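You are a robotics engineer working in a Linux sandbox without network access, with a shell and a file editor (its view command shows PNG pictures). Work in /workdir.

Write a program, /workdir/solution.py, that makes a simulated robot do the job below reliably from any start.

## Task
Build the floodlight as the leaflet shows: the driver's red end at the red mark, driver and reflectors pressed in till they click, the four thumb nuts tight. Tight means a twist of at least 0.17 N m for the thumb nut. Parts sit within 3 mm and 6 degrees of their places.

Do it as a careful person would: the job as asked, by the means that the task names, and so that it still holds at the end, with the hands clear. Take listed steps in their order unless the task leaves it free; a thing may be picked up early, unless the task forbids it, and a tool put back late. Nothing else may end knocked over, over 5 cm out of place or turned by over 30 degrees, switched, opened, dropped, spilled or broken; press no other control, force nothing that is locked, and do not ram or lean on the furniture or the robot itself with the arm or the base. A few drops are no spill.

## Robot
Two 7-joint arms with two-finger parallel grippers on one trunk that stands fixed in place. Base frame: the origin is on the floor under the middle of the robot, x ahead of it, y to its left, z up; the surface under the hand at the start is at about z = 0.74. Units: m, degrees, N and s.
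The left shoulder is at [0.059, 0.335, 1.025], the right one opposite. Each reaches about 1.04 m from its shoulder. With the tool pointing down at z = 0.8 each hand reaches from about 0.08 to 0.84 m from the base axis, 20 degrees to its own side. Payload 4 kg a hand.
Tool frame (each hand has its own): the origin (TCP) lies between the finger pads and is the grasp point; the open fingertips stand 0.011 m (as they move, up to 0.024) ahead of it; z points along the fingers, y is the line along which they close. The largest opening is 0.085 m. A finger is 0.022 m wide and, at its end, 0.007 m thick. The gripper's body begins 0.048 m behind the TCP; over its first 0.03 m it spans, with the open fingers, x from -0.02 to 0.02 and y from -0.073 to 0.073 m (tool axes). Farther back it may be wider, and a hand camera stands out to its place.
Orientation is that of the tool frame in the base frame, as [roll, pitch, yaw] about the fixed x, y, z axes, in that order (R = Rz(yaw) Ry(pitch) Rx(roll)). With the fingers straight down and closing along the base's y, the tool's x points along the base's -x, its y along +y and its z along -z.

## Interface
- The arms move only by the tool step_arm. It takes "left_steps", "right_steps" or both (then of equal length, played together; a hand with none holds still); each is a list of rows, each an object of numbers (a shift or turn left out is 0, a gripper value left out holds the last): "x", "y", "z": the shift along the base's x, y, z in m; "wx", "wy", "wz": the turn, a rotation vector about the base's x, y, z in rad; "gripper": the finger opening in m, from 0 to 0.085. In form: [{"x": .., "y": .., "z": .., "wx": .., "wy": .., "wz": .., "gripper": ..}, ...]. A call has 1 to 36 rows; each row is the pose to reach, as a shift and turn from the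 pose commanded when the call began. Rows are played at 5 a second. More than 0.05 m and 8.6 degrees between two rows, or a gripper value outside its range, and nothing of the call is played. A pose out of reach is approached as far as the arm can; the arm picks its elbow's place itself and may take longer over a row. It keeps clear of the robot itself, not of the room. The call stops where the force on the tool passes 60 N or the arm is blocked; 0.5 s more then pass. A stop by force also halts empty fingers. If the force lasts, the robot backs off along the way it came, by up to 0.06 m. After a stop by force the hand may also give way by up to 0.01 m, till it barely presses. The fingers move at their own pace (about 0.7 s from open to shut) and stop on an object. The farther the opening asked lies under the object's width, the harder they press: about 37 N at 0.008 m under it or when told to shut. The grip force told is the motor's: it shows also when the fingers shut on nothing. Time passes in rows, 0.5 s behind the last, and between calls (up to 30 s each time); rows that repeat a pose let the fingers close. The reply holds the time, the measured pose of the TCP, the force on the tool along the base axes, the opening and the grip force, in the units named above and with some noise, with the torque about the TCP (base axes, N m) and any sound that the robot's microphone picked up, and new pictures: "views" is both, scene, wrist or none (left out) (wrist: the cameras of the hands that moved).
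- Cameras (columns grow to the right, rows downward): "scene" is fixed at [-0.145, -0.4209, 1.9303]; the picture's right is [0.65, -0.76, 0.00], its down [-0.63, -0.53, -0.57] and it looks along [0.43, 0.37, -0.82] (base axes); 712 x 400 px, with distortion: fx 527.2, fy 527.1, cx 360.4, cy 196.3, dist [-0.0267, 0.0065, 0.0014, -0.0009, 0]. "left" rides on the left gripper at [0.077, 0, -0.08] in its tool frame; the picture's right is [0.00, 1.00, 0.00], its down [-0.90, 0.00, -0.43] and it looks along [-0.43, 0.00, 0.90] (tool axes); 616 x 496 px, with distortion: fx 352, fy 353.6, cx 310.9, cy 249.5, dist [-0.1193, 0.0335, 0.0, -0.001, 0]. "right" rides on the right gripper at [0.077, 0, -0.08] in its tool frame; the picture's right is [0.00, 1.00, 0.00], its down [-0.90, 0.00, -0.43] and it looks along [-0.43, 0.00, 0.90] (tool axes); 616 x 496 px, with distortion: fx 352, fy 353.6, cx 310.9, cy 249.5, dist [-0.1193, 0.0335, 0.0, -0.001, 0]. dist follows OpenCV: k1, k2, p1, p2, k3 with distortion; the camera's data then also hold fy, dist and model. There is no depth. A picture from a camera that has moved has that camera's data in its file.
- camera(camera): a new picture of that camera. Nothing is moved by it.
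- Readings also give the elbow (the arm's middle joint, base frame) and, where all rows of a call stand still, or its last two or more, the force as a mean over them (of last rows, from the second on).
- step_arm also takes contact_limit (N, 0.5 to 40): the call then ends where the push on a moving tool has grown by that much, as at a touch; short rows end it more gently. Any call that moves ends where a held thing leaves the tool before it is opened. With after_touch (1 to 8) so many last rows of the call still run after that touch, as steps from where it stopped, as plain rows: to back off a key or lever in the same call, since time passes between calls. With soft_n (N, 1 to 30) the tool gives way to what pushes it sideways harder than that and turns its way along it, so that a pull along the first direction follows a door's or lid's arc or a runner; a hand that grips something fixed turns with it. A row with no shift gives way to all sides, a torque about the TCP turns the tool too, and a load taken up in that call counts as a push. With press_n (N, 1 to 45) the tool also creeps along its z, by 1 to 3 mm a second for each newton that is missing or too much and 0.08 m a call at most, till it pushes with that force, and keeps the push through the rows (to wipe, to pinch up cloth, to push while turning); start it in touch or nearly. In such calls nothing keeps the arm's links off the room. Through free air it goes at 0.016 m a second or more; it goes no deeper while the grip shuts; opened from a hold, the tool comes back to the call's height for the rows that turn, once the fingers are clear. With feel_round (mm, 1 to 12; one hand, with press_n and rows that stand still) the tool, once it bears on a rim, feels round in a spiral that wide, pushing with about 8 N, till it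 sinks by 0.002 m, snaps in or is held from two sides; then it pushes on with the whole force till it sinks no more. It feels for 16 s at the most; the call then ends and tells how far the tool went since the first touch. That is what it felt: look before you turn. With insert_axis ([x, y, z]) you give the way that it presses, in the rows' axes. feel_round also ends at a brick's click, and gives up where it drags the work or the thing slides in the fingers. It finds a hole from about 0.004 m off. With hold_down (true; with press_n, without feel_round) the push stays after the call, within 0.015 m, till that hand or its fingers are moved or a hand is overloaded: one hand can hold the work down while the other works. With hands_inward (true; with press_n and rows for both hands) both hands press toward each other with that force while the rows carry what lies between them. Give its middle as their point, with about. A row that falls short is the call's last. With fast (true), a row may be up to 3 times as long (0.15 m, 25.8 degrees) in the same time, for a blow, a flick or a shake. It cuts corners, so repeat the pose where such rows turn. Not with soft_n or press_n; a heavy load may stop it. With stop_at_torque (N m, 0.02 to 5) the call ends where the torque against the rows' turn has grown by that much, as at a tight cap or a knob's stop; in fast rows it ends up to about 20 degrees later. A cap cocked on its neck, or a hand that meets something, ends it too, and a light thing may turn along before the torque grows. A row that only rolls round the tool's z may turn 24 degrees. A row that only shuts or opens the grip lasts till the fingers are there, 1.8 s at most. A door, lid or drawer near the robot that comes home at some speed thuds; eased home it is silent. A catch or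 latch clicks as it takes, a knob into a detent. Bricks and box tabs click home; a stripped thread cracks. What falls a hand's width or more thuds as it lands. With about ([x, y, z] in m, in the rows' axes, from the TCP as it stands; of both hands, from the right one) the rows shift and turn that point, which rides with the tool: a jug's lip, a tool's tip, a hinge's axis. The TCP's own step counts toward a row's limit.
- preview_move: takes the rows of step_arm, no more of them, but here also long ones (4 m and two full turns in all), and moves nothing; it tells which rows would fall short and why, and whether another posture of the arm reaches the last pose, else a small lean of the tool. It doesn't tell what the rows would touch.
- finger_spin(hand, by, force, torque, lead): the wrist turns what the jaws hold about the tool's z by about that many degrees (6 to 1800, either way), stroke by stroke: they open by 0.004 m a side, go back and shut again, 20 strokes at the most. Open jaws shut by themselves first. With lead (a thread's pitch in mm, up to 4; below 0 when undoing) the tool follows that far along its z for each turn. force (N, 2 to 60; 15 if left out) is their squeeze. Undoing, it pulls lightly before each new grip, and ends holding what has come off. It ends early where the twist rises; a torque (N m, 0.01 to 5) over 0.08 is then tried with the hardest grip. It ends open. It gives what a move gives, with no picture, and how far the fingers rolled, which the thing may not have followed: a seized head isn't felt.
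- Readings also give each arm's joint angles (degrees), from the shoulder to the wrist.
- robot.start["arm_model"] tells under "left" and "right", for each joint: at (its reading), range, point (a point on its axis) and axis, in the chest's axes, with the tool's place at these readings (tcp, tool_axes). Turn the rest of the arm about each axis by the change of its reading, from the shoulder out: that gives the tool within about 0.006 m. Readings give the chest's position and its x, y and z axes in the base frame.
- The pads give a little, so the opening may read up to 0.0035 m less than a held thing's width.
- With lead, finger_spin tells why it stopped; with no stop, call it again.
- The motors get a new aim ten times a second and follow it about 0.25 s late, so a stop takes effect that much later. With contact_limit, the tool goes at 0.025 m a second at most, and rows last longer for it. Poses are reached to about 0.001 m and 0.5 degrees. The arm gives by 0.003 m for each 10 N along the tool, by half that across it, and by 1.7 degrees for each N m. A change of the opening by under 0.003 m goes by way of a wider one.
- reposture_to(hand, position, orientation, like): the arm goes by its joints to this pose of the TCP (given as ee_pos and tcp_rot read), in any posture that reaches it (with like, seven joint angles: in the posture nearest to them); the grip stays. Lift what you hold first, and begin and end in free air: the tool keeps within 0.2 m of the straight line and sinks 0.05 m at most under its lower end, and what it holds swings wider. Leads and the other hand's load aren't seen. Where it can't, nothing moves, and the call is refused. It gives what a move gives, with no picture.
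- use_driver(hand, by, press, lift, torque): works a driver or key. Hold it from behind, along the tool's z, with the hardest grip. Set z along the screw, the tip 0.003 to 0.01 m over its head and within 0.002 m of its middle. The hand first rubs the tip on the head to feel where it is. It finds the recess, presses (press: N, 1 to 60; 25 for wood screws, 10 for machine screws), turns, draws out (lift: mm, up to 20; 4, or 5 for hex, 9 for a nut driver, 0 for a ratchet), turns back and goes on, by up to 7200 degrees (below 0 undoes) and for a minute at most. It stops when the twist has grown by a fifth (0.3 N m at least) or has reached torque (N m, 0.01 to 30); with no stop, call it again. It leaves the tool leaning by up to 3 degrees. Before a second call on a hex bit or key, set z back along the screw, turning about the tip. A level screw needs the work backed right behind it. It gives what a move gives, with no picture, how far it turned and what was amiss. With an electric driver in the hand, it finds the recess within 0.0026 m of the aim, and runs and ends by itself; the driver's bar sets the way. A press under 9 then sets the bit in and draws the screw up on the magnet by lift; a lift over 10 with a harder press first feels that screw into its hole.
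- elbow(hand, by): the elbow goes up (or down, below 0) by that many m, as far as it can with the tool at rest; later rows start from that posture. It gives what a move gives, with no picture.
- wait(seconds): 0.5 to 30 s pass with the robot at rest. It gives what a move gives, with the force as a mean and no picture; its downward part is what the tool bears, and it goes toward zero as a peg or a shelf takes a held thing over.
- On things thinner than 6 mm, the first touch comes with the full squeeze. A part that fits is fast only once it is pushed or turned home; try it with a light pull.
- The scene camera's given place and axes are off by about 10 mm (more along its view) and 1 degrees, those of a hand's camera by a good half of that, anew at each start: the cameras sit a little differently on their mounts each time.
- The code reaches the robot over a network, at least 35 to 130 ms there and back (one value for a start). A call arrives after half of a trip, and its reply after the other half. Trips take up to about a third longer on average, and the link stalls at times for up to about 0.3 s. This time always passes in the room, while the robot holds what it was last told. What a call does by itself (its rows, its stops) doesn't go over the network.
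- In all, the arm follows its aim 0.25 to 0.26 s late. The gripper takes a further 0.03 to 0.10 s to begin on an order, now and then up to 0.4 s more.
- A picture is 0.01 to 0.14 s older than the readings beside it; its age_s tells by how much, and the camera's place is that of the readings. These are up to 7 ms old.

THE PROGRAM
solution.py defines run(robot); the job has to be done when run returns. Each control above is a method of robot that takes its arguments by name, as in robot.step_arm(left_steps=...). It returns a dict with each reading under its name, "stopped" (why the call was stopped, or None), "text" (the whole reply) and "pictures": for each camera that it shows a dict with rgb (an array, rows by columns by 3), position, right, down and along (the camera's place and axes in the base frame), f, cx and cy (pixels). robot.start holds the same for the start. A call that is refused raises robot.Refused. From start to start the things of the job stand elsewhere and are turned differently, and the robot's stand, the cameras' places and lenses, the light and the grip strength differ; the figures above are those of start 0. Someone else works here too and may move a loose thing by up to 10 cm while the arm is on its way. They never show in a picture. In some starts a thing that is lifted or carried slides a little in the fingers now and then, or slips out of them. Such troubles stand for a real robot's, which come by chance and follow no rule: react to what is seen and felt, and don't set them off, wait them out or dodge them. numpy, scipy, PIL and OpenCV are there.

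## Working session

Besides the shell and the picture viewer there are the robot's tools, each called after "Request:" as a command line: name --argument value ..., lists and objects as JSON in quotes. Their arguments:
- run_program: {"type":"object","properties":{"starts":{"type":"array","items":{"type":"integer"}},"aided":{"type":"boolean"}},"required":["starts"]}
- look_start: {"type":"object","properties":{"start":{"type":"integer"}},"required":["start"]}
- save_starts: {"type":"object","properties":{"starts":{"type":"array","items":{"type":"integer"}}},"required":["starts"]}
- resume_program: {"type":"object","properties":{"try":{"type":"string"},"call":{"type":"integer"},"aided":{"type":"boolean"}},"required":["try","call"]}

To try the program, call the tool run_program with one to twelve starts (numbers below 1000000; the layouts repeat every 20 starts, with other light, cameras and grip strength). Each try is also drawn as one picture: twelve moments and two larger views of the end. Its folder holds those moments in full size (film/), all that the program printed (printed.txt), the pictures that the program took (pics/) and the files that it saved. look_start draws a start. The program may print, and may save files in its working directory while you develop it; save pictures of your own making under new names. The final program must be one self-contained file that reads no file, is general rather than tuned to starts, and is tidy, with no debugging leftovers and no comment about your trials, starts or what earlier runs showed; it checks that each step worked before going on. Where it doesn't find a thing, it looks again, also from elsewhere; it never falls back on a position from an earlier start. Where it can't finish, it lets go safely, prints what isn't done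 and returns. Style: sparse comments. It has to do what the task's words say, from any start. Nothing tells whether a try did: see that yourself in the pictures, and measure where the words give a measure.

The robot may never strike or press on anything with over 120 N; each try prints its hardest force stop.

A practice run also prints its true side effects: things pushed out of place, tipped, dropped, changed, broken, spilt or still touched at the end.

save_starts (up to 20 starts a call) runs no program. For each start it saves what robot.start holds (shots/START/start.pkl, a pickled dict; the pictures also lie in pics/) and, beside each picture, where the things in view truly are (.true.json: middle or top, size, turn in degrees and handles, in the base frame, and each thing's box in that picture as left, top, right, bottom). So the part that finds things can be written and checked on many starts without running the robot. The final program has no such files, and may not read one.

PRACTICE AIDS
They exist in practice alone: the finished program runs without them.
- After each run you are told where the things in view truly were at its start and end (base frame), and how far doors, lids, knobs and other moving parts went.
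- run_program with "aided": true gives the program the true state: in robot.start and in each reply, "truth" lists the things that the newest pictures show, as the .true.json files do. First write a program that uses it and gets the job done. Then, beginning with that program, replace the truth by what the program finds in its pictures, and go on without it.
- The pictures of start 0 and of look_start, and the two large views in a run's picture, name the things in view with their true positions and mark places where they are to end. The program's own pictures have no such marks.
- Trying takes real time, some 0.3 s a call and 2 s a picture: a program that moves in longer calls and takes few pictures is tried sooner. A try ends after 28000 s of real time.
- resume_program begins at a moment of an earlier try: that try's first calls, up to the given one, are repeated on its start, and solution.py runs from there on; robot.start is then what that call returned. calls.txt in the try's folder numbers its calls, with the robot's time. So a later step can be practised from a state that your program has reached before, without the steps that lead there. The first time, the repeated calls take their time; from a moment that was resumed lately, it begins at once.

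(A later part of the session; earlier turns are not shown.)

```bash
cd /workdir; cat src/e_arm.py; cat src/z_log.py
```

```text
# ---------------------------------------------------------------- arms

class Trouble(Exception):
    """A step did not work out."""


class Arm:
    def __init__(self, robot, side):
        self.robot, self.side, self.sign = robot, side, 1 if side == 'left' else -1
        model = robot.start['arm_model'][side]
        points = np.array(model['point'])
        self.upper, self.fore = upper, fore = norm(points[3] - points[1]), norm(points[5] - points[3])
        self.shoulder = points[1] + robot.start['chest position']
        self.hand_length = norm(points[5] - model['tcp'])
        self.far, self.near = np.sqrt(upper ** 2 + fore ** 2 + 2 * upper * fore * np.cos(np.radians(model['range'][3])))
        self.clicks, self.asked_gap = 0, OPEN
        self.read(robot.start)
        self.mount = inv(self.pose) @ camera_pose(robot.start['pictures'][side])
        self.mount_error = np.eye(4)
        self.balance = colour_balance(robot.start['pictures'][side]['rgb'])
        self.rest = self.facing(self.shoulder[0] + 0.26, self.shoulder[1] + 0.26 * self.sign, TABLE + 0.32, 60)

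    def read(self, reply):
        def get(name):
            return reply[f'{self.side}_{name}']
        self.pose = pose(get('ee_pos'), Rotation.from_euler('xyz', get('tcp_rot'), degrees=True).as_rotvec())
        self.gap, self.squeeze, self.moment = get('finger_gap'), get('gripper_force'), np.array(get('moment'))
        LOG(setattr(self, 'force', np.array(get('ft_force'))))
        self.clicks += bool(re.search(r'heard:.*(snap|click)', reply['text']))
        self.joints = get('joint angles')
        return reply

    @property
    def holding(self):
        return self.squeeze > 5 and self.gap > self.asked_gap + 0.002

    def wrist(self, T):
        return T[:3, 3] - self.hand_length * T[:3, 2] - self.shoulder

    def margin(self, T):
        """How far inside the arm's reach this tool pose lies."""
        d = norm(self.wrist(T))
        return min(d - self.near, self.far - d)

    def bend(self, T):
        """The angle between forearm and fingers, with the elbow up."""
        wrist = self.wrist(T)
        d = norm(wrist)
        rise = np.arcsin(wrist[2] / d) - np.arccos((self.fore ** 2 + d ** 2 - self.upper ** 2) / (2 * self.fore * d))
        return np.degrees(np.arccos(np.r_[unit(wrist[:2]) * np.cos(rise), np.sin(rise)] @ T[:3, 2]))

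    def drawn_in(self, T, margin):
        """The tool pose, moved toward the shoulder if it lies too near the end of the reach."""
        wrist = self.wrist(T)
        excess = norm(wrist[:2]) - np.sqrt((self.far - margin) ** 2 - wrist[2] ** 2)
        return at(*unit(wrist[:2]) * -max(0, excess)) @ T

    def bearing(self, T):
        return np.degrees(np.arctan2(T[1, 3] - self.shoulder[1], T[0, 3] - self.shoulder[0]))

    def wind(self, T):
        """How far the wrist is wound up from facing away from the shoulder; 180 is mid-range."""
        return 175 + wrap(self.sign * (yaw_of(T) - self.bearing(T)) - 175)

    def facing(self, x, y, z, wind):
        return at(x, y, z, self.bearing(at(x, y)) + self.sign * wind) @ DOWN

    def path(self, goals, step):
        """Poses on the way through the goals, turning the way round that the wrist allows."""
        start, poses = self.pose, []
        wound = 180 - self.joints[6]
        wound += wrap(self.wind(start) - wound)
        for goal in goals:
            turn, swing = wrap(yaw_of(goal) - yaw_of(start)), self.bearing(goal) - self.bearing(start)
            if abs(turn) > 12 or apart(start, goal) > 0.08:
                turn = self.sign * (self.wind(goal) - wound) + swing
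            wound += self.sign * (turn - swing)
            lean0, lean1 = (rotvec(at(yaw=-yaw_of(T)) @ T @ DOWN) for T in (start, goal))
            shift = goal[:3, 3] - start[:3, 3]
            count = int(max(norm(shift * (1, 1, 1.7)) / step, np.hypot(turn, np.degrees(norm(lean1 - lean0))) / 7.5)) + 1
            for u in np.arange(1, count + 1) / count:
                T = at(*(start[:3, 3] + u * shift), yaw_of(start) + u * turn)
                T = T @ pose(rotvec=lean0 + u * (lean1 - lean0)) @ DOWN
                wrist = self.wrist(T)
                lack = np.sqrt(max(0, (self.near + 0.02) ** 2 - wrist[2] ** 2)) - norm(wrist[:2])
                T[:2, 3] += unit(wrist[:2]) * np.clip(lack, 0, 0.5 * min(u, 1 - u) * norm(shift[:2]))
                poses.append(self.drawn_in(T, 0.005))
            start = goal
        return poses

    def play(self, poses, gripper=None, **options):
        """Runs through the poses; tells whether the arm was stopped."""
        origin, carrying = self.pose, self.holding and gripper is None
        for first in range(0, len(poses), 36):
            part = poses[first:first + 36]
            moves = [np.r_[T[:3, 3] - origin[:3, 3], rotvec(T @ inv(origin))].tolist() for T in part]
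            rows = [dict(zip(('x', 'y', 'z', 'wx', 'wy', 'wz'), move)) for move in moves]
            if gripper is not None:
                rows[0]['gripper'] = self.asked_gap = float(np.clip(gripper, 0, OPEN))
            reply = self.read(self.robot.step_arm(**{f'{self.side}_steps': rows}, **options))
            slipped = 'left the tool' in (reply['stopped'] or '')
            if carrying and (slipped or not self.holding):
                raise Trouble(f'the {self.side} hand lost its part')
            if slipped:  # the late report of a loss that is known already
                return self.play(poses[first:], gripper, **options)
            if reply['stopped']:
                return True
            if 'out of reach' in reply['text']:
                raise Trouble(f'the {self.side} arm fell short of a pose')
            origin = part[-1]
        return False

    def follow(self, poses, gripper=None):
        if self.play(poses + poses[-1:] * 2, gripper):
            raise Trouble(f'the {self.side} arm was stopped on its way')

    def move(self, goal, gripper=None, step=0.04):
        self.follow(self.path([goal], step), gripper)

    def swing(self, goal):
        """Goes through free air by the joints, into the plain posture with the elbow up."""
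        like = [-self.sign * self.bearing(goal), 20, 0, 90, 0, 70, 180 - self.wind(goal)]
        angles = Rotation.from_matrix(goal[:3, :3]).as_euler('xyz', degrees=True)
        try:
            self.read(self.robot.reposture_to(hand=self.side, position=goal[:3, 3].tolist(), orientation=angles.tolist(), like=like))
        except self.robot.Refused:
            LOG('  refused swing')
            self.move(goal)

    def settle(self, goal, within):
        """Works off the joints' friction till the tool stands at the goal."""
        for tries in range(7):
            miss, slack = twist(inv(self.pose) @ goal), within * (1 + tries / 4)
            if norm(miss[:2]) < slack and abs(miss[2]) < 2 * slack and norm(miss[3:]) < 20 * slack:
                return
            miss *= 0.65 if tries else 1
            self.move(self.pose @ pose(miss[:3], miss[3:]), step=0.015)

    def feel(self, goal, limit, step=1.5 * MM):
        """Goes toward the goal till the push has grown by the limit; tells whether it touched."""
        poses = self.path([goal], step)
        return self.play(poses + poses[-1:], contact_limit=limit)

    def press(self, force, **options):
        """Pushes along the fingers till the tool sinks no more."""
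        for _ in range(3):
            height = self.pose[2, 3]
            self.play([self.pose] * 6, press_n=force, **options)
            if options or height - self.pose[2, 3] < 2 * MM:
                break

    def turn(self, degrees, rows, **options):
        """Turns clockwise about the fingers' axis."""
        self.play([self.pose @ at(yaw=degrees * (k + 1) / rows) for k in range(rows)], **options)

    def grip(self, gap):
        self.play([self.pose] * 3, gap)

    def wait(self):
        self.read(self.robot.wait(seconds=1))

    def spin(self, degrees, torque):
        """Screws on what is between the fingers; gives how far it turned till the torque was met, if it was."""
        reply = self.read(self.robot.finger_spin(hand=self.side, by=degrees, torque=torque, lead=1))
        return reply['fingers rolled'] if 'twist' in (reply['stopped'] or '') else None

    def turn_firmly(self, torque):
        """Turns on in short steps with the hardest grip, up to the torque; gives the twist reached."""
        self.grip(0)
        twists = []
        for _ in range(10):
            self.turn(3, 3)
            twists.append(-self.moment @ self.pose[:3, 2])
            if len(twists) > 2 and np.mean(twists[-3:]) > torque:
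                break
        LOG('  twists', np.round(twists, 2).tolist(), self.squeeze)
        return np.convolve(twists, np.ones(3) / 3, 'valid').max()

    def shoot(self):
        return Shot(self.robot.camera(camera=self.side)['pictures'][self.side], self)

    def viewpoint(self, point, distance, wind, lean=0.0):
        """The tool pose that points the camera at the point."""
        T = at(yaw=self.bearing(at(*point)) + self.sign * wind) @ pose(rotvec=(0, -np.radians(lean), 0)) @ DOWN
        T[:3, 3] = point - apply(T @ self.mount, (0, -0.12 * distance, distance))
        return T




import pickle as _pk
_N = [0]
_shoot = Arm.shoot
def _logged_shoot(self, tag='s'):
    o = self.robot.camera(camera=self.side)
    d = dict(o['pictures'][self.side]); d['truth'] = o.get('truth'); d['read'] = {self.side + '_finger_gap': self.gap}
    d['side'] = self.side; d['mount'] = self.mount; d['err'] = self.mount_error
    _N[0] += 1
    e = dict(d); e['rgb'] = cv2.imencode('.png', d['rgb'])[1]
    _pk.dump(e, open(f'v{_N[0]:03d}_{self.side}.pkl', 'wb'))
    s = Shot(d, self); s.n = _N[0]; s.truth = d['truth']
    return s
Arm.shoot = _logged_shoot
np.set_printoptions(suppress=True, linewidth=170, precision=1)
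_LOGF = open('log.txt', 'w')
_print = print
def LOG(*a):
    if a[0] is not None: _print(*a, file=_LOGF, flush=True)
def print(*a, **k):
    _print(*a, **k)
    if not k: LOG(*a)
def EXTRA(reply):
    if not reply: return ''
    return [l for l in reply['text'].split('\n') if not l.startswith(('t:', 'left_', 'right_', 'chest')) and 'joints allow' not in l]
_NAMES = {'housing': 'floodlight housing', 'LED module': 'led module', 'seal frame': 'seal frame', 'cover': 'glazed cover', 'driver': 'led driver', 'reflector': 'reflector cup', 'thumb nut': 'thumb nut'}
def TRUE(shot, thing):
    T = [t for t in shot.truth or [] if t['name'] == _NAMES[thing.shape.name]]
    if not T: return ''
    t = min(T, key=lambda t: norm(t['centre'][:2] - thing.pose[:2, 3]))
    return 'true err', (apply(thing.pose, (0, 0, t['size'][2] / 2)) - t['centre']) * 1000, t['yaw'], t['tilt'], t['foot_top_z']
class _Counted:
    def __init__(s, r): s._r = r; s.start = r.start; s.Refused = r.Refused; s.n = 0; s.f = open('calls_full.txt', 'w')
    def __getattr__(s, k):
        def call(**kw):
            o = getattr(s._r, k)(**kw); s.n += 1
            if k != 'camera':
                h = kw.get('hand') or ('left' if 'left_steps' in kw else 'right')
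                print(s.n, o['t'], k, h, {a: (len(b) if a.endswith('steps') else b) for a, b in kw.items()}, *[o[h + '_' + x] for x in ('ee_pos', 'tcp_rot', 'ft_force', 'moment', 'finger_gap', 'gripper_force', 'joint angles')], o['stopped'], EXTRA(o), file=s.f, flush=True)
                if (o['stopped'] and 'as was asked' not in o['stopped']) or 'reach' in o['text'] or 'heard' in o['text']: LOG('  !!', s.n, o['stopped'], EXTRA(o))
                if k == 'finger_spin' and 'fingers rolled' not in o: LOG('KEYS', list(o))
            return o
        return call
_STATE = None
def CALLS(b):
    import base64, zlib
    names = {id(v): k for k, v in globals().items() if isinstance(v, Shape)}
    pack = lambda L: [(names[id(t.shape)], t.pose) for t in L]
    st = dict(arms=[(a.mount, a.mount_error) for a in b.arms], balance=[a.balance for a in b.arms], H=b.housing.pose, loose=pack(b.loose), built=[(names[id(t.shape)], t.seat) for t in b.built],
              boards=pack(b.ground.boards), uneven=pack(b.uneven), blemishes=b.blemishes,
              ground={k: np.array(v).astype(np.float16) for k, v in b.ground.__dict__.items() if k != 'boards'})
    open(f'state{b.robot.n}.txt', 'w').write(base64.b64encode(zlib.compress(_pk.dumps(st))).decode())
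    return f'call {b.robot.n}'
def _restore(b):
    import base64, zlib
    st = _pk.loads(zlib.decompress(base64.b64decode(_STATE)))
    unpack = lambda k: [Thing(globals()[n], p) for n, p in st.get(k, [])]
    for a, (m, e) in zip(b.arms, st['arms']): a.mount, a.mount_error = m, e
    for a, w in zip(b.arms, st.get('balance', [])): a.balance = w
    b.housing = Thing(HOUSING, st['H']); b.loose = unpack('loose'); b.uneven = unpack('uneven'); b.blemishes = st.get('blemishes', [])
    for n, seat in st['built']:
        t = Thing(globals()[n], st['H'] @ seat); t.seat = seat; b.built.append(t); b.housing.shape = joined(b.housing.shape, t.shape, seat)
    b.ground = Ground.__new__(Ground); b.ground.__dict__ = {k: v.astype(float) for k, v in st['ground'].items()}
    b.ground.boards = unpack('boards'); b.ground.top = b.ground.top > 0
_run = run
def run(robot):
    r = _Counted(robot)
    if _STATE:
        Builder.survey = _restore
        r.n = _BASE
        r.start = dict(r.start, pictures={s: r.camera(camera=s)['pictures'][s] for s in ('left', 'right')})
    _run(r)
```

```bash
cd /workdir; sed -n 258,378p src/g_job.py
```

```text
                best = room, poses
            if room > 0.015:
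                break
        LOG('  tight way', round(best[0], 3)) if best[0] < 0.008 else None
        arm.follow(best[1], gripper)

    # ---- choosing

    def strain(self, arm, tool, gap, ignore):
        """How awkward a working pose is; infinite if out of reach."""
        margin = min(arm.margin(tool), arm.margin(raised(tool, 0.08)))
        if margin < 0.006:
            return np.inf
        room, wind = self.clearance(tool, gap, ignore), arm.wind(tool)
        return (2 * max(0, 1 - margin / 0.05) + max(0, abs(wind - 165) - 135) / 15
                + max(0, arm.bend(tool) - 100) / 4 + abs(wind - 120) / 400 + 3 * max(0, 1 - room / 0.012) ** 2)

    def risk(self, step, thing, tool):
        """A cost for little room on the way to a grip, and for resembling grips that did not work."""
        room = min(self.clearance(tool @ at(z=-back), step.opening, [thing]) for back in (0, 0.012, 0.024, APPROACH))
        failures = sum(np.exp(-(apart(tool, T) / 0.008) ** 2) * (tool[:3, 1] @ T[:3, 1]) ** 8 for T in self.failed_grips)
        return 2.5 * max(0, 1 - room / MM) + 5 * failures

    def pick_option(self, arm, step, thing, hold):
        if thing.overturned:
            return np.inf, 0
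        tools = {turn: thing.pose @ at(yaw=turn) @ hold for turn in np.arange(0, 360, 360 / (thing.shape.turns or 48))}
        return min((self.strain(arm, T, step.opening, [thing]) + self.risk(step, thing, T), turn) for turn, T in tools.items())

    def place_option(self, arm, step, seat, hold):
        return min((self.strain(arm, self.housing.pose @ seat @ at(yaw=way) @ hold, step.opening, self.things()), way)
                   for way in step.ways)

    def choose(self, step, seat, things, arms):
        """The easiest (cost, arm, thing, turn, hold) to pick one of the things and, if given, reach the seat."""
        options = []
        for arm, hold in itertools.product(arms, step.holds):
            placing = 0 if seat is None else self.place_option(arm, step, seat, hold)[0]
            for thing in things:
                picking, turn = self.pick_option(arm, step, thing, hold)
                options.append((picking + placing, arm, thing, turn, hold))
        return min(options, key=lambda option: option[0])

    def assign(self, step, seat, things):
        """Gives (cost, arm, thing, seat) for the next pick; no seat if the thing is to be passed to the other hand."""
        cost, arm, thing, _, _ = self.choose(step, seat, things, self.arms)
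        LOG(step.shape.name, arm.side, round(cost, 2), CALLS(self))
        if cost == np.inf or (cost > 4 and not step.shape.large):
            placing = min(self.place_option(a, step, seat, hold)[0] for a in self.arms for hold in step.holds)
            picking, helper, nearer, _, _ = self.choose(step, None, things, self.arms)
            if placing == np.inf:
                raise Trouble(f'the seat of the {step.shape.name} is out of reach')
            if picking + placing < cost - 4:
                LOG('  relay by', helper.side, round(picking, 2))
                return picking, helper, nearer, None
        return cost, arm, thing, seat

    def awkward_grips(self, step, thing):
        """Yields (cost, arm, tool pose, part pose) for the ways to grip a part that is overturned or hemmed in."""
        shape, hand = thing.shape, hand_points(step.width)
        level_way = 0 if shape.turns else np.arctan2(thing.pose[2, 1], thing.pose[2, 0])
        for turn, along in itertools.product(np.radians(range(0, 360, 90 if shape.turns else 20)),
                                             (0, -0.014, 0.014) if shape.turns else (0,)):
            frame = thing.pose @ pose(rotvec=(turn, 0, 0) if shape is DRIVER else (0, 0, turn + level_way))
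            part, slant = thing.pose if shape.turns else frame, np.arcsin(frame[2, 1])
            if abs(slant) > 0.5:
                continue
            waist = apply(thing.pose, step.waist) + along * frame[:3, 0]
            upright = at(*waist, yaw_of(frame)) @ pose(rotvec=(slant, 0, 0)) @ DOWN
            for lean, aside, depth in itertools.product((-40, -32, -15, 0, 15, 35, 55), (0, -4, 4, -8, 8), (7, 4, 2, 0.5)):
                tool = leaned(upright, lean) @ at(aside * MM, 0, depth * MM - fingertip(step.width))
                if apply(tool, hand)[:, 2].min() < thing.foot + 0.6 * MM:
                    continue
                end_lean, cost = best_lean(inv(tool) @ part)
                end = leaned(DOWN, end_lean)
                drop = Thing(shape, end @ inv(tool) @ part).foot - apply(end, hand)[:, 2].min()
                cost += (1.5 / min(depth, 11 - abs(aside)) + max(0, drop + MM) / 0.008 + abs(along) / 0.01
                         + 2 * abs(slant) + self.risk(step, thing, tool))
                for arm in self.arms:
                    yield cost + self.strain(arm, tool, step.opening, [thing]), arm, tool, part


class Builder(Bench):
    """Works through the leaflet."""

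    # ---- picking and setting down

    def fetch(self, step, seat, things):
        """Grips one of the things with a hand that can take it to the seat, laying it ready first if need be."""
        things = [t for t in things if beside(self.housing, t.middle) < 0] or things
        for _ in range(7):
            cost, arm, thing, bound_for = self.assign(step, seat, things)
            if cost < np.inf:
                self.use(arm)
                self.look_closely(step, thing, self.plan_grip(step, bound_for, thing))
                hold = self.plan_grip(step, bound_for, thing)
                cost = self.pick_option(arm, step, thing, hold)[0]
            other_grips = self.awkward_grips(step, thing) if cost > 7 and not step.shape.large else ()
            other_cost, *grip = min(other_grips, key=lambda option: option[0], default=[np.inf])
            if other_cost + 5 < cost:
                LOG('  turning', grip[0].side, round(other_cost, 2), 'lean', round(tilt_of(grip[1] @ DOWN)), best_lean(inv(grip[1]) @ grip[2]), 'waist', apply(inv(grip[1]) @ grip[2], step.waist) * 1000, 'room', round(self.clearance(grip[1], step.opening, [thing]), 3))
                things = [self.lay_ready(step, seat, thing, *grip)]
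            elif cost < np.inf:
                self.grasp(step, thing, thing.pose @ hold, step.hover)
                if bound_for is seat:
                    return
                self.set_aside(step, seat)
                things = [thing]
            else:
                raise Trouble(f'the {step.shape.name} is out of reach')
        raise Trouble(f'the {step.shape.name} could not be laid ready')

    def plan_grip(self, step, seat, thing):
        cost, _, _, turn, hold = self.choose(step, seat, [thing], [self.arm])
        if cost == np.inf:
            raise Trouble(f'the {self.arm.side} hand does not reach the {thing.shape.name}')
        thing.pose = thing.pose @ at(yaw=turn)
        LOG('  grasp cost', round(cost, 2), 'wind', round(self.arm.wind(thing.pose @ hold)), 'room', round(self.clearance(thing.pose @ hold, step.opening, [thing]), 3))
        return hold

    def look_closely(self, step, thing, hold):
```

```bash
cd /workdir; cat src/c_vision.py; cat tmp/h1.py; cat tmp/s.sh; cat tmp/ed.py
```

```text
# ---------------------------------------------------------------- pictures

def finger_boxes(gap):
    g = gap / MM / 2
    tip = fingertip(gap) / MM
    parts = ((g - 0.5, g + 9, 12.5, tip - 40, tip + 0.5), (g, g + 15, 12, tip - 40, tip - 14),
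             (g, g + 22, 16, tip - 60, tip - 34), (max(0.72 * g, g - 8), 72, 21, -70, tip - 50))
    return np.array([[(-x, min(s * a, s * b), z0), (x, max(s * a, s * b), z1)]
                     for a, b, x, z0, z1 in parts for s in (-1, 1)]) * MM


def fingertip(gap):
    """How far the fingertips stand ahead of the TCP at this opening."""
    return np.interp(gap, (0, 0.025, 0.04, 0.06, 0.085), (0.024, 0.0237, 0.0225, 0.019, 0.011))


def sample(image, uv):
    uv = np.asarray(uv, np.float32)
    out = cv2.remap(image, uv.reshape(len(uv), -1, 2), None, cv2.INTER_LINEAR, borderMode=cv2.BORDER_REPLICATE)
    return out.reshape(uv.shape[:-1] + image.shape[2:])


class Shot:
    """A hand camera's picture; its pose follows the camera's current mount estimate."""

    def __init__(self, picture, arm):
        self.arm, self.gap = arm, arm.gap
        self.rgb = cv2.GaussianBlur(np.float32(picture['rgb'] * arm.balance), (0, 0), 0.6)
        self.focal = np.array([picture['f'], picture.get('fy', picture['f'])])
        self.centre = np.array([picture['cx'], picture['cy']])
        self.dist = np.array(picture.get('dist', np.zeros(5)), float)
        self.given = camera_pose(picture)
        self.tool = self.given @ inv(arm.mount)

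    @property
    def pose(self):
        return self.given @ self.arm.mount_error

    def pixels(self, local):
        depth = np.maximum(local[..., 2], 1e-3)
        a, b = np.clip(local[..., 0] / depth, -2, 2), np.clip(local[..., 1] / depth, -2, 2)
        k1, k2, p1, p2, k3 = self.dist
        r = a * a + b * b
        s = 1 + r * (k1 + r * (k2 + r * k3))
        return np.stack([a * s + 2 * p1 * a * b + p2 * (r + 2 * a * a),
                         b * s + p1 * (r + 2 * b * b) + 2 * p2 * a * b], -1) * self.focal + self.centre

    def project(self, points):
        return self.pixels(apply(inv(self.pose), points))

    def inside(self, uv, margin=4):
        return ((uv > margin) & (uv < np.array(self.rgb.shape[1::-1]) - 1 - margin)).all(-1)

    def plan(self, corner, cell, size, z):
        """The picture laid onto a level grid at height z (rows along x), and where that is valid."""
        grid = np.array([[0, cell, corner[0]], [cell, 0, corner[1]], [0, 0, z], [0, 0, 1]])
        K = np.array([[self.focal[0], 0, self.centre[0]], [0, self.focal[1], self.centre[1]], [0, 0, 1]])
        maps = cv2.initUndistortRectifyMap(K, self.dist, np.eye(3), inv(inv(self.pose)[:3] @ grid), size[::-1], cv2.CV_32FC1)
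        clear = np.ones(self.rgb.shape[:2], np.uint8)
        for corners in finger_boxes(self.gap):
            uv = self.project(apply(self.tool, list(itertools.product(*corners.T))))
            cv2.fillConvexPoly(clear, cv2.convexHull(uv.astype(np.int32)), 0)
        soft = cv2.GaussianBlur(self.rgb, (0, 0), 0.4 * cell * self.focal[0] / (self.pose[2, 3] - z))
        return cv2.remap(soft, *maps, cv2.INTER_LINEAR), cv2.remap(clear, *maps, cv2.INTER_NEAREST) > 0


def colour_balance(rgb):
    """The gains that undo a camera's colour cast, judged by the green bench top."""
    pixels = cv2.blur(np.float32(rgb), (5, 5)).reshape(-1, 3)
    r, g, b = pixels.T
    top = pixels[(r < 0.92 * g) & (b < 1.2 * g) & (g > 40) & (g < 220)]
    return (0.79, 1, 1.02) / np.median(top / top[:, 1:2], 0) if len(top) > 5000 else 1


def coloured(rgb, colour):
    r, g, b = np.moveaxis(rgb + 3, -1, 0)
    tests = {
        'red': lambda: (np.maximum(g, b) < 0.72 * r) & (abs(g - b) < 0.14 * r),
        'blue': lambda: (r < 0.75 * b) & (g < 0.86 * b),
        'yellow': lambda: (np.minimum(r, g) - b > 0.3 * np.maximum(r, g)) & (g > 0.68 * r),
        'brass': lambda: (b < 0.9 * g) & (r > 0.95 * g),
        'tawny': lambda: (b < 0.56 * r) & (g > 1.15 * b) | coloured(rgb, 'yellow'),
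        'warm': lambda: (r > 1.02 * b) & (r >= 0.98 * g),
        'grey': lambda: (r > 0.88 * g) & (b > 0.87 * r),
        'dark': lambda: coloured(rgb, 'grey') & (g < 150),
        'green': lambda: (r < 0.88 * g) & (b < 1.2 * g),
        'wood': lambda: (b < 0.85 * r) & (g > 0.62 * r) & (b > 0.52 * g),
        'ground': lambda: coloured(rgb, 'green') | coloured(rgb, 'wood')}
    return tests[colour]()


def camera_pose(picture):
    axes = np.column_stack([picture[k] for k in ('right', 'down', 'along')])
    return pose(picture['position'], Rotation.from_matrix(axes).as_rotvec())


class Thing:
    def __init__(self, shape, where):
        self.shape, self.pose = shape, where
        self.seat = None  # its pose in the housing, once it is built in

    @property
    def middle(self):
        return apply(self.pose, (0, 0, self.shape.size[2] / 2))

    @property
    def foot(self):
        return apply(self.pose, hull_points(self.shape))[:, 2].min()

    @property
    def overturned(self):
        return tilt_of(self.pose) > 40

    @property
    def looks(self):
        return self.shape.fallen if self.overturned else self.shape


def in_sight(shot, thing, points, others):
    """Indices of those of the thing's points that nothing known hides in the shot."""
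    world = apply(thing.pose, points)
    local = apply(inv(shot.pose), world)
    keep = np.flatnonzero(shot.inside(shot.pixels(local)) & (local[:, 2] > 0.03))
    covers = [(shot.tool, finger_boxes(shot.gap)), (thing.pose, thing.looks.boxes)]
    covers += [(o.pose, o.shape.boxes) for o in others
               if o is not thing and apart(o.pose, thing.pose) < o.shape.radius + thing.shape.radius + 0.05]
    for where, boxes in covers:
        if len(keep):
            T = inv(where)
            keep = keep[~blocked(apply(T, shot.pose[:3, 3]), apply(T, world[keep]), boxes)]
    return keep


def paint_match(shot, thing, others=()):
    """The share of the thing's worst-matching colour that the shot shows where it should be."""
    shares = []
    for colour, points in thing.looks.paint:
        seen = points[in_sight(shot, thing, points, others)]
        if len(seen) > 3:
            shares.append(coloured(sample(shot.rgb, shot.project(apply(thing.pose, seen))), colour).mean())
    return min(shares, default=0.0)


def visible_edges(shot, thing, others):
    """The thing's edge points that the shot can show: camera coordinates, pixels, normals and rows."""
    edges = thing.looks.edges
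    to_camera = inv(shot.pose) @ thing.pose
    eye = inv(to_camera)[:3, 3]
    points, along = edges[:, :3].copy(), edges[:, 3:6]
    points += edges[:, 9:10] * unit(np.cross(along, eye - points))
    side_shows = np.sum(np.cross(along, (0, 0, 1)) * (eye - points), 1) > 0
    points[:, 2] -= edges[:, 11] * side_shows
    local = apply(to_camera, points)
    uv = shot.pixels(local)
    keep = in_sight(shot, thing, points, others)
    step = unit(shot.pixels(local[keep] + 1e-4 * along[keep] @ to_camera[:3, :3].T) - uv[keep])
    return local[keep], uv[keep], np.c_[step[:, 1], -step[:, 0]], edges[keep]


def find_edges(shot, uv, normal, edges, reach):
    """Searches along each normal; gives the offset of the best edge (px) and its strength."""
    offsets = np.arange(-np.ceil(reach) - 2.5, np.ceil(reach) + 2.6, 0.5)
    line_uv = uv[:, None] + offsets[:, None] * normal[:, None]
    aside = np.c_[-normal[:, 1], normal[:, 0]][:, None]
    profile = sum(sample(shot.rgb, line_uv + k * aside) for k in (-1.2, 0, 1.2)) / 3
    slope = (profile[:, 6:-2] - profile[:, 2:-6]) / 2
    crest = (2 * profile[:, 4:-4] - profile[:, 8:] - profile[:, :-8]) / 4
    tone = edges[:, None, 6:9]
    signed = np.sum(np.where(edges[:, None, 10:11] > 0, crest, slope) * tone, 2)
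    response = np.where(tone.any(2), signed, norm(slope, axis=2))
    before, here, after = response[:, :-2], response[:, 1:-1], response[:, 2:]
    offsets = offsets[5:-5]
    merit = np.sqrt(np.maximum(here, 0)) * ((here >= before) & (here > after)) * np.exp(-(offsets / reach) ** 2)
    pick = np.arange(len(uv)), merit.argmax(1)
    a, b, c = before[pick], here[pick], after[pick]
    shift = np.clip(0.25 * (c - a) / np.maximum(2 * b - a - c, 1e-6), -0.25, 0.25)
    return offsets[pick[1]] + shift, np.where(merit[pick] > 0, b, 0)


def adjust(shots, things, freedom, reaches, others=(), cameras=()):
    """Moves the things (and the mounts of the given cameras) till their edges match the shots.

    freedom: the expected error of each thing along and about its own axes (mm, degrees).
    reaches: how far edges are sought in each round (mm). Gives (share, count) of matching points per thing.
    """
    first = [t.pose.copy() for t in things]
    scale = np.repeat([MM, np.pi / 180], 3)
    stiffness = np.concatenate([np.asarray(freedom) * scale] * len(things)
                               + [np.repeat([6.0, 0.7], 3) * scale] * len(cameras)) ** -2.0
    for reach in reaches:
        H = np.diag(stiffness)
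        g = -stiffness * np.concatenate([twist(inv(a) @ t.pose) for a, t in zip(first, things)]
                                        + [twist(c.mount_error) for c in cameras])
        tally = np.zeros((len(things), 2))
        for (i, thing), shot in itertools.product(enumerate(things), shots):
            local, uv, normal, edges = visible_edges(shot, thing, others)
            if len(uv) < 8:
                continue
            span = max(2.0, reach * MM * shot.focal[0] / np.median(local[:, 2]))
            miss, strength = find_edges(shot, uv, normal, edges, span)
            weight = np.clip((strength - 1.5) / 8, 0, 1) / (1 + (miss / (0.3 * span)) ** 2)
            tally[i] += np.sum((strength > 2.5) & (abs(miss) < 1.0)), len(uv)
            rise = np.column_stack([np.sum((shot.pixels(local + d) - uv) * normal, 1) for d in np.eye(3) * 1e-5]) / 1e-5
            to_thing = inv(thing.pose) @ shot.pose
            turned = rise @ to_thing[:3, :3].T
            J, index = np.c_[turned, np.cross(apply(to_thing, local), turned)], np.arange(6) + 6 * i
            if shot.arm in cameras:
                J = np.c_[J, -rise, -np.cross(local, rise)]
                index = np.r_[index, np.arange(6) + 6 * (len(things) + cameras.index(shot.arm))]
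            H[np.ix_(index, index)] += J.T @ (J * weight[:, None])
            g[index] += J.T @ (weight * miss)
        steps = [pose(s[:3], s[3:]) for s in np.linalg.solve(H, g).reshape(-1, 6)]
        for thing, step in zip(things, steps):
            thing.pose = thing.pose @ step
        for camera, step in zip(cameras, steps[len(things):]):
            camera.mount_error = camera.mount_error @ step
    return [(good / max(seen, 1), int(good)) for good, seen in tally]


from f1 import *
def seqs(pat):
    for f in sorted(glob.glob(f'/workdir/runs/{pat}/log.txt')):
        d=f.split('/')[3]; cur=None; seq=[]
        for l in open(f):
            m=re.match(r'(driver|LED module|reflector|seal frame|cover|thumb nut) ',l)
            if m:
                if seq: yield d,cur,seq
                cur=m.group(1); seq=[]
            m=re.match(r'  held (\d+) (\S+) \[(.*?)\]',l)
            if m: seq.append((int(m.group(1)),float(m.group(2)),np.array(m.group(3).split(),float)))
        if seq: yield d,cur,seq
if __name__=='__main__':
  ims=[]; n=0
  for d,name,seq in seqs('02[123]_*'):
    if name!='reflector': continue
    n+=1
    for k in range(1,len(seq)):
        if (abs(seq[k][2][4])>25 or norm(seq[k][2][:3])>1.5) and not (d.endswith('44') and seq[k][0]>90):
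            S=load_run(d,[seq[k-1][0],seq[k][0]])[0]; print(d,k,seq[k])
            c=[cv2.resize(bgr(s)[255:405,230:390],None,fx=1.3,fy=1.3,interpolation=cv2.INTER_CUBIC) for s in S]
            g=[cv2.cvtColor(x,cv2.COLOR_BGR2GRAY) for x in c]; c.append(np.dstack([g[0],g[0],g[1]])); cv2.putText(c[0],f'{d[-2:]}:{seq[k][0]} k{k}',(2,14),0,.5,(0,0,255),1); ims+=c
  print(n); sheet(ims,9)
#!/bin/bash
# summary of runs
for d in /workdir/runs/$1_*; do echo "== $(basename $d)"; grep -v -E "cand|stage|   fallen" $d/log.txt | awk '
/^(driver|LED|reflector|seal|cover|thumb)/ {cur=$0; shown=0; next}
function show(){ if(!shown&&cur){print "["cur"]"; shown=1}; print substr($0,1,190)}
/^  held/ {if($3<0.62) show(); next}
/^  (seen|before|seated)/ {if($2<0.68) show(); next}
/^  housing/ {if($2<0.52) show(); next}
/^  grasp cost/ {if($3>1.5) show(); next}
/^  pressed/ {if($2==5) show(); next}
/^  thread True/ {next}
/^  spun/ {if($3<0.55) show(); next}
/heard: snap/ {next}
/twist at the wrist/ {next}
/^(init|fine|stock|  gap)/ {next}
/twists/ {tw=tw" "$(NF-3)$(NF-2)$(NF-1)NF-2; sq=$NF; next}
{show()}
END {print "twists" tw, "grip", sq}'; done
def sub(f,a,b):
    f='/workdir/src/'+f
    s=open(f).read(); assert s.count(a)==1,(f,a,s.count(a)); open(f,'w').write(s.replace(a,b))
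def between(f,a,b,new):
    f='/workdir/src/'+f
    s=open(f).read(); i=s.index(a); j=s.index(b,i+1); open(f,'w').write(s[:i]+new+s[j:])
```

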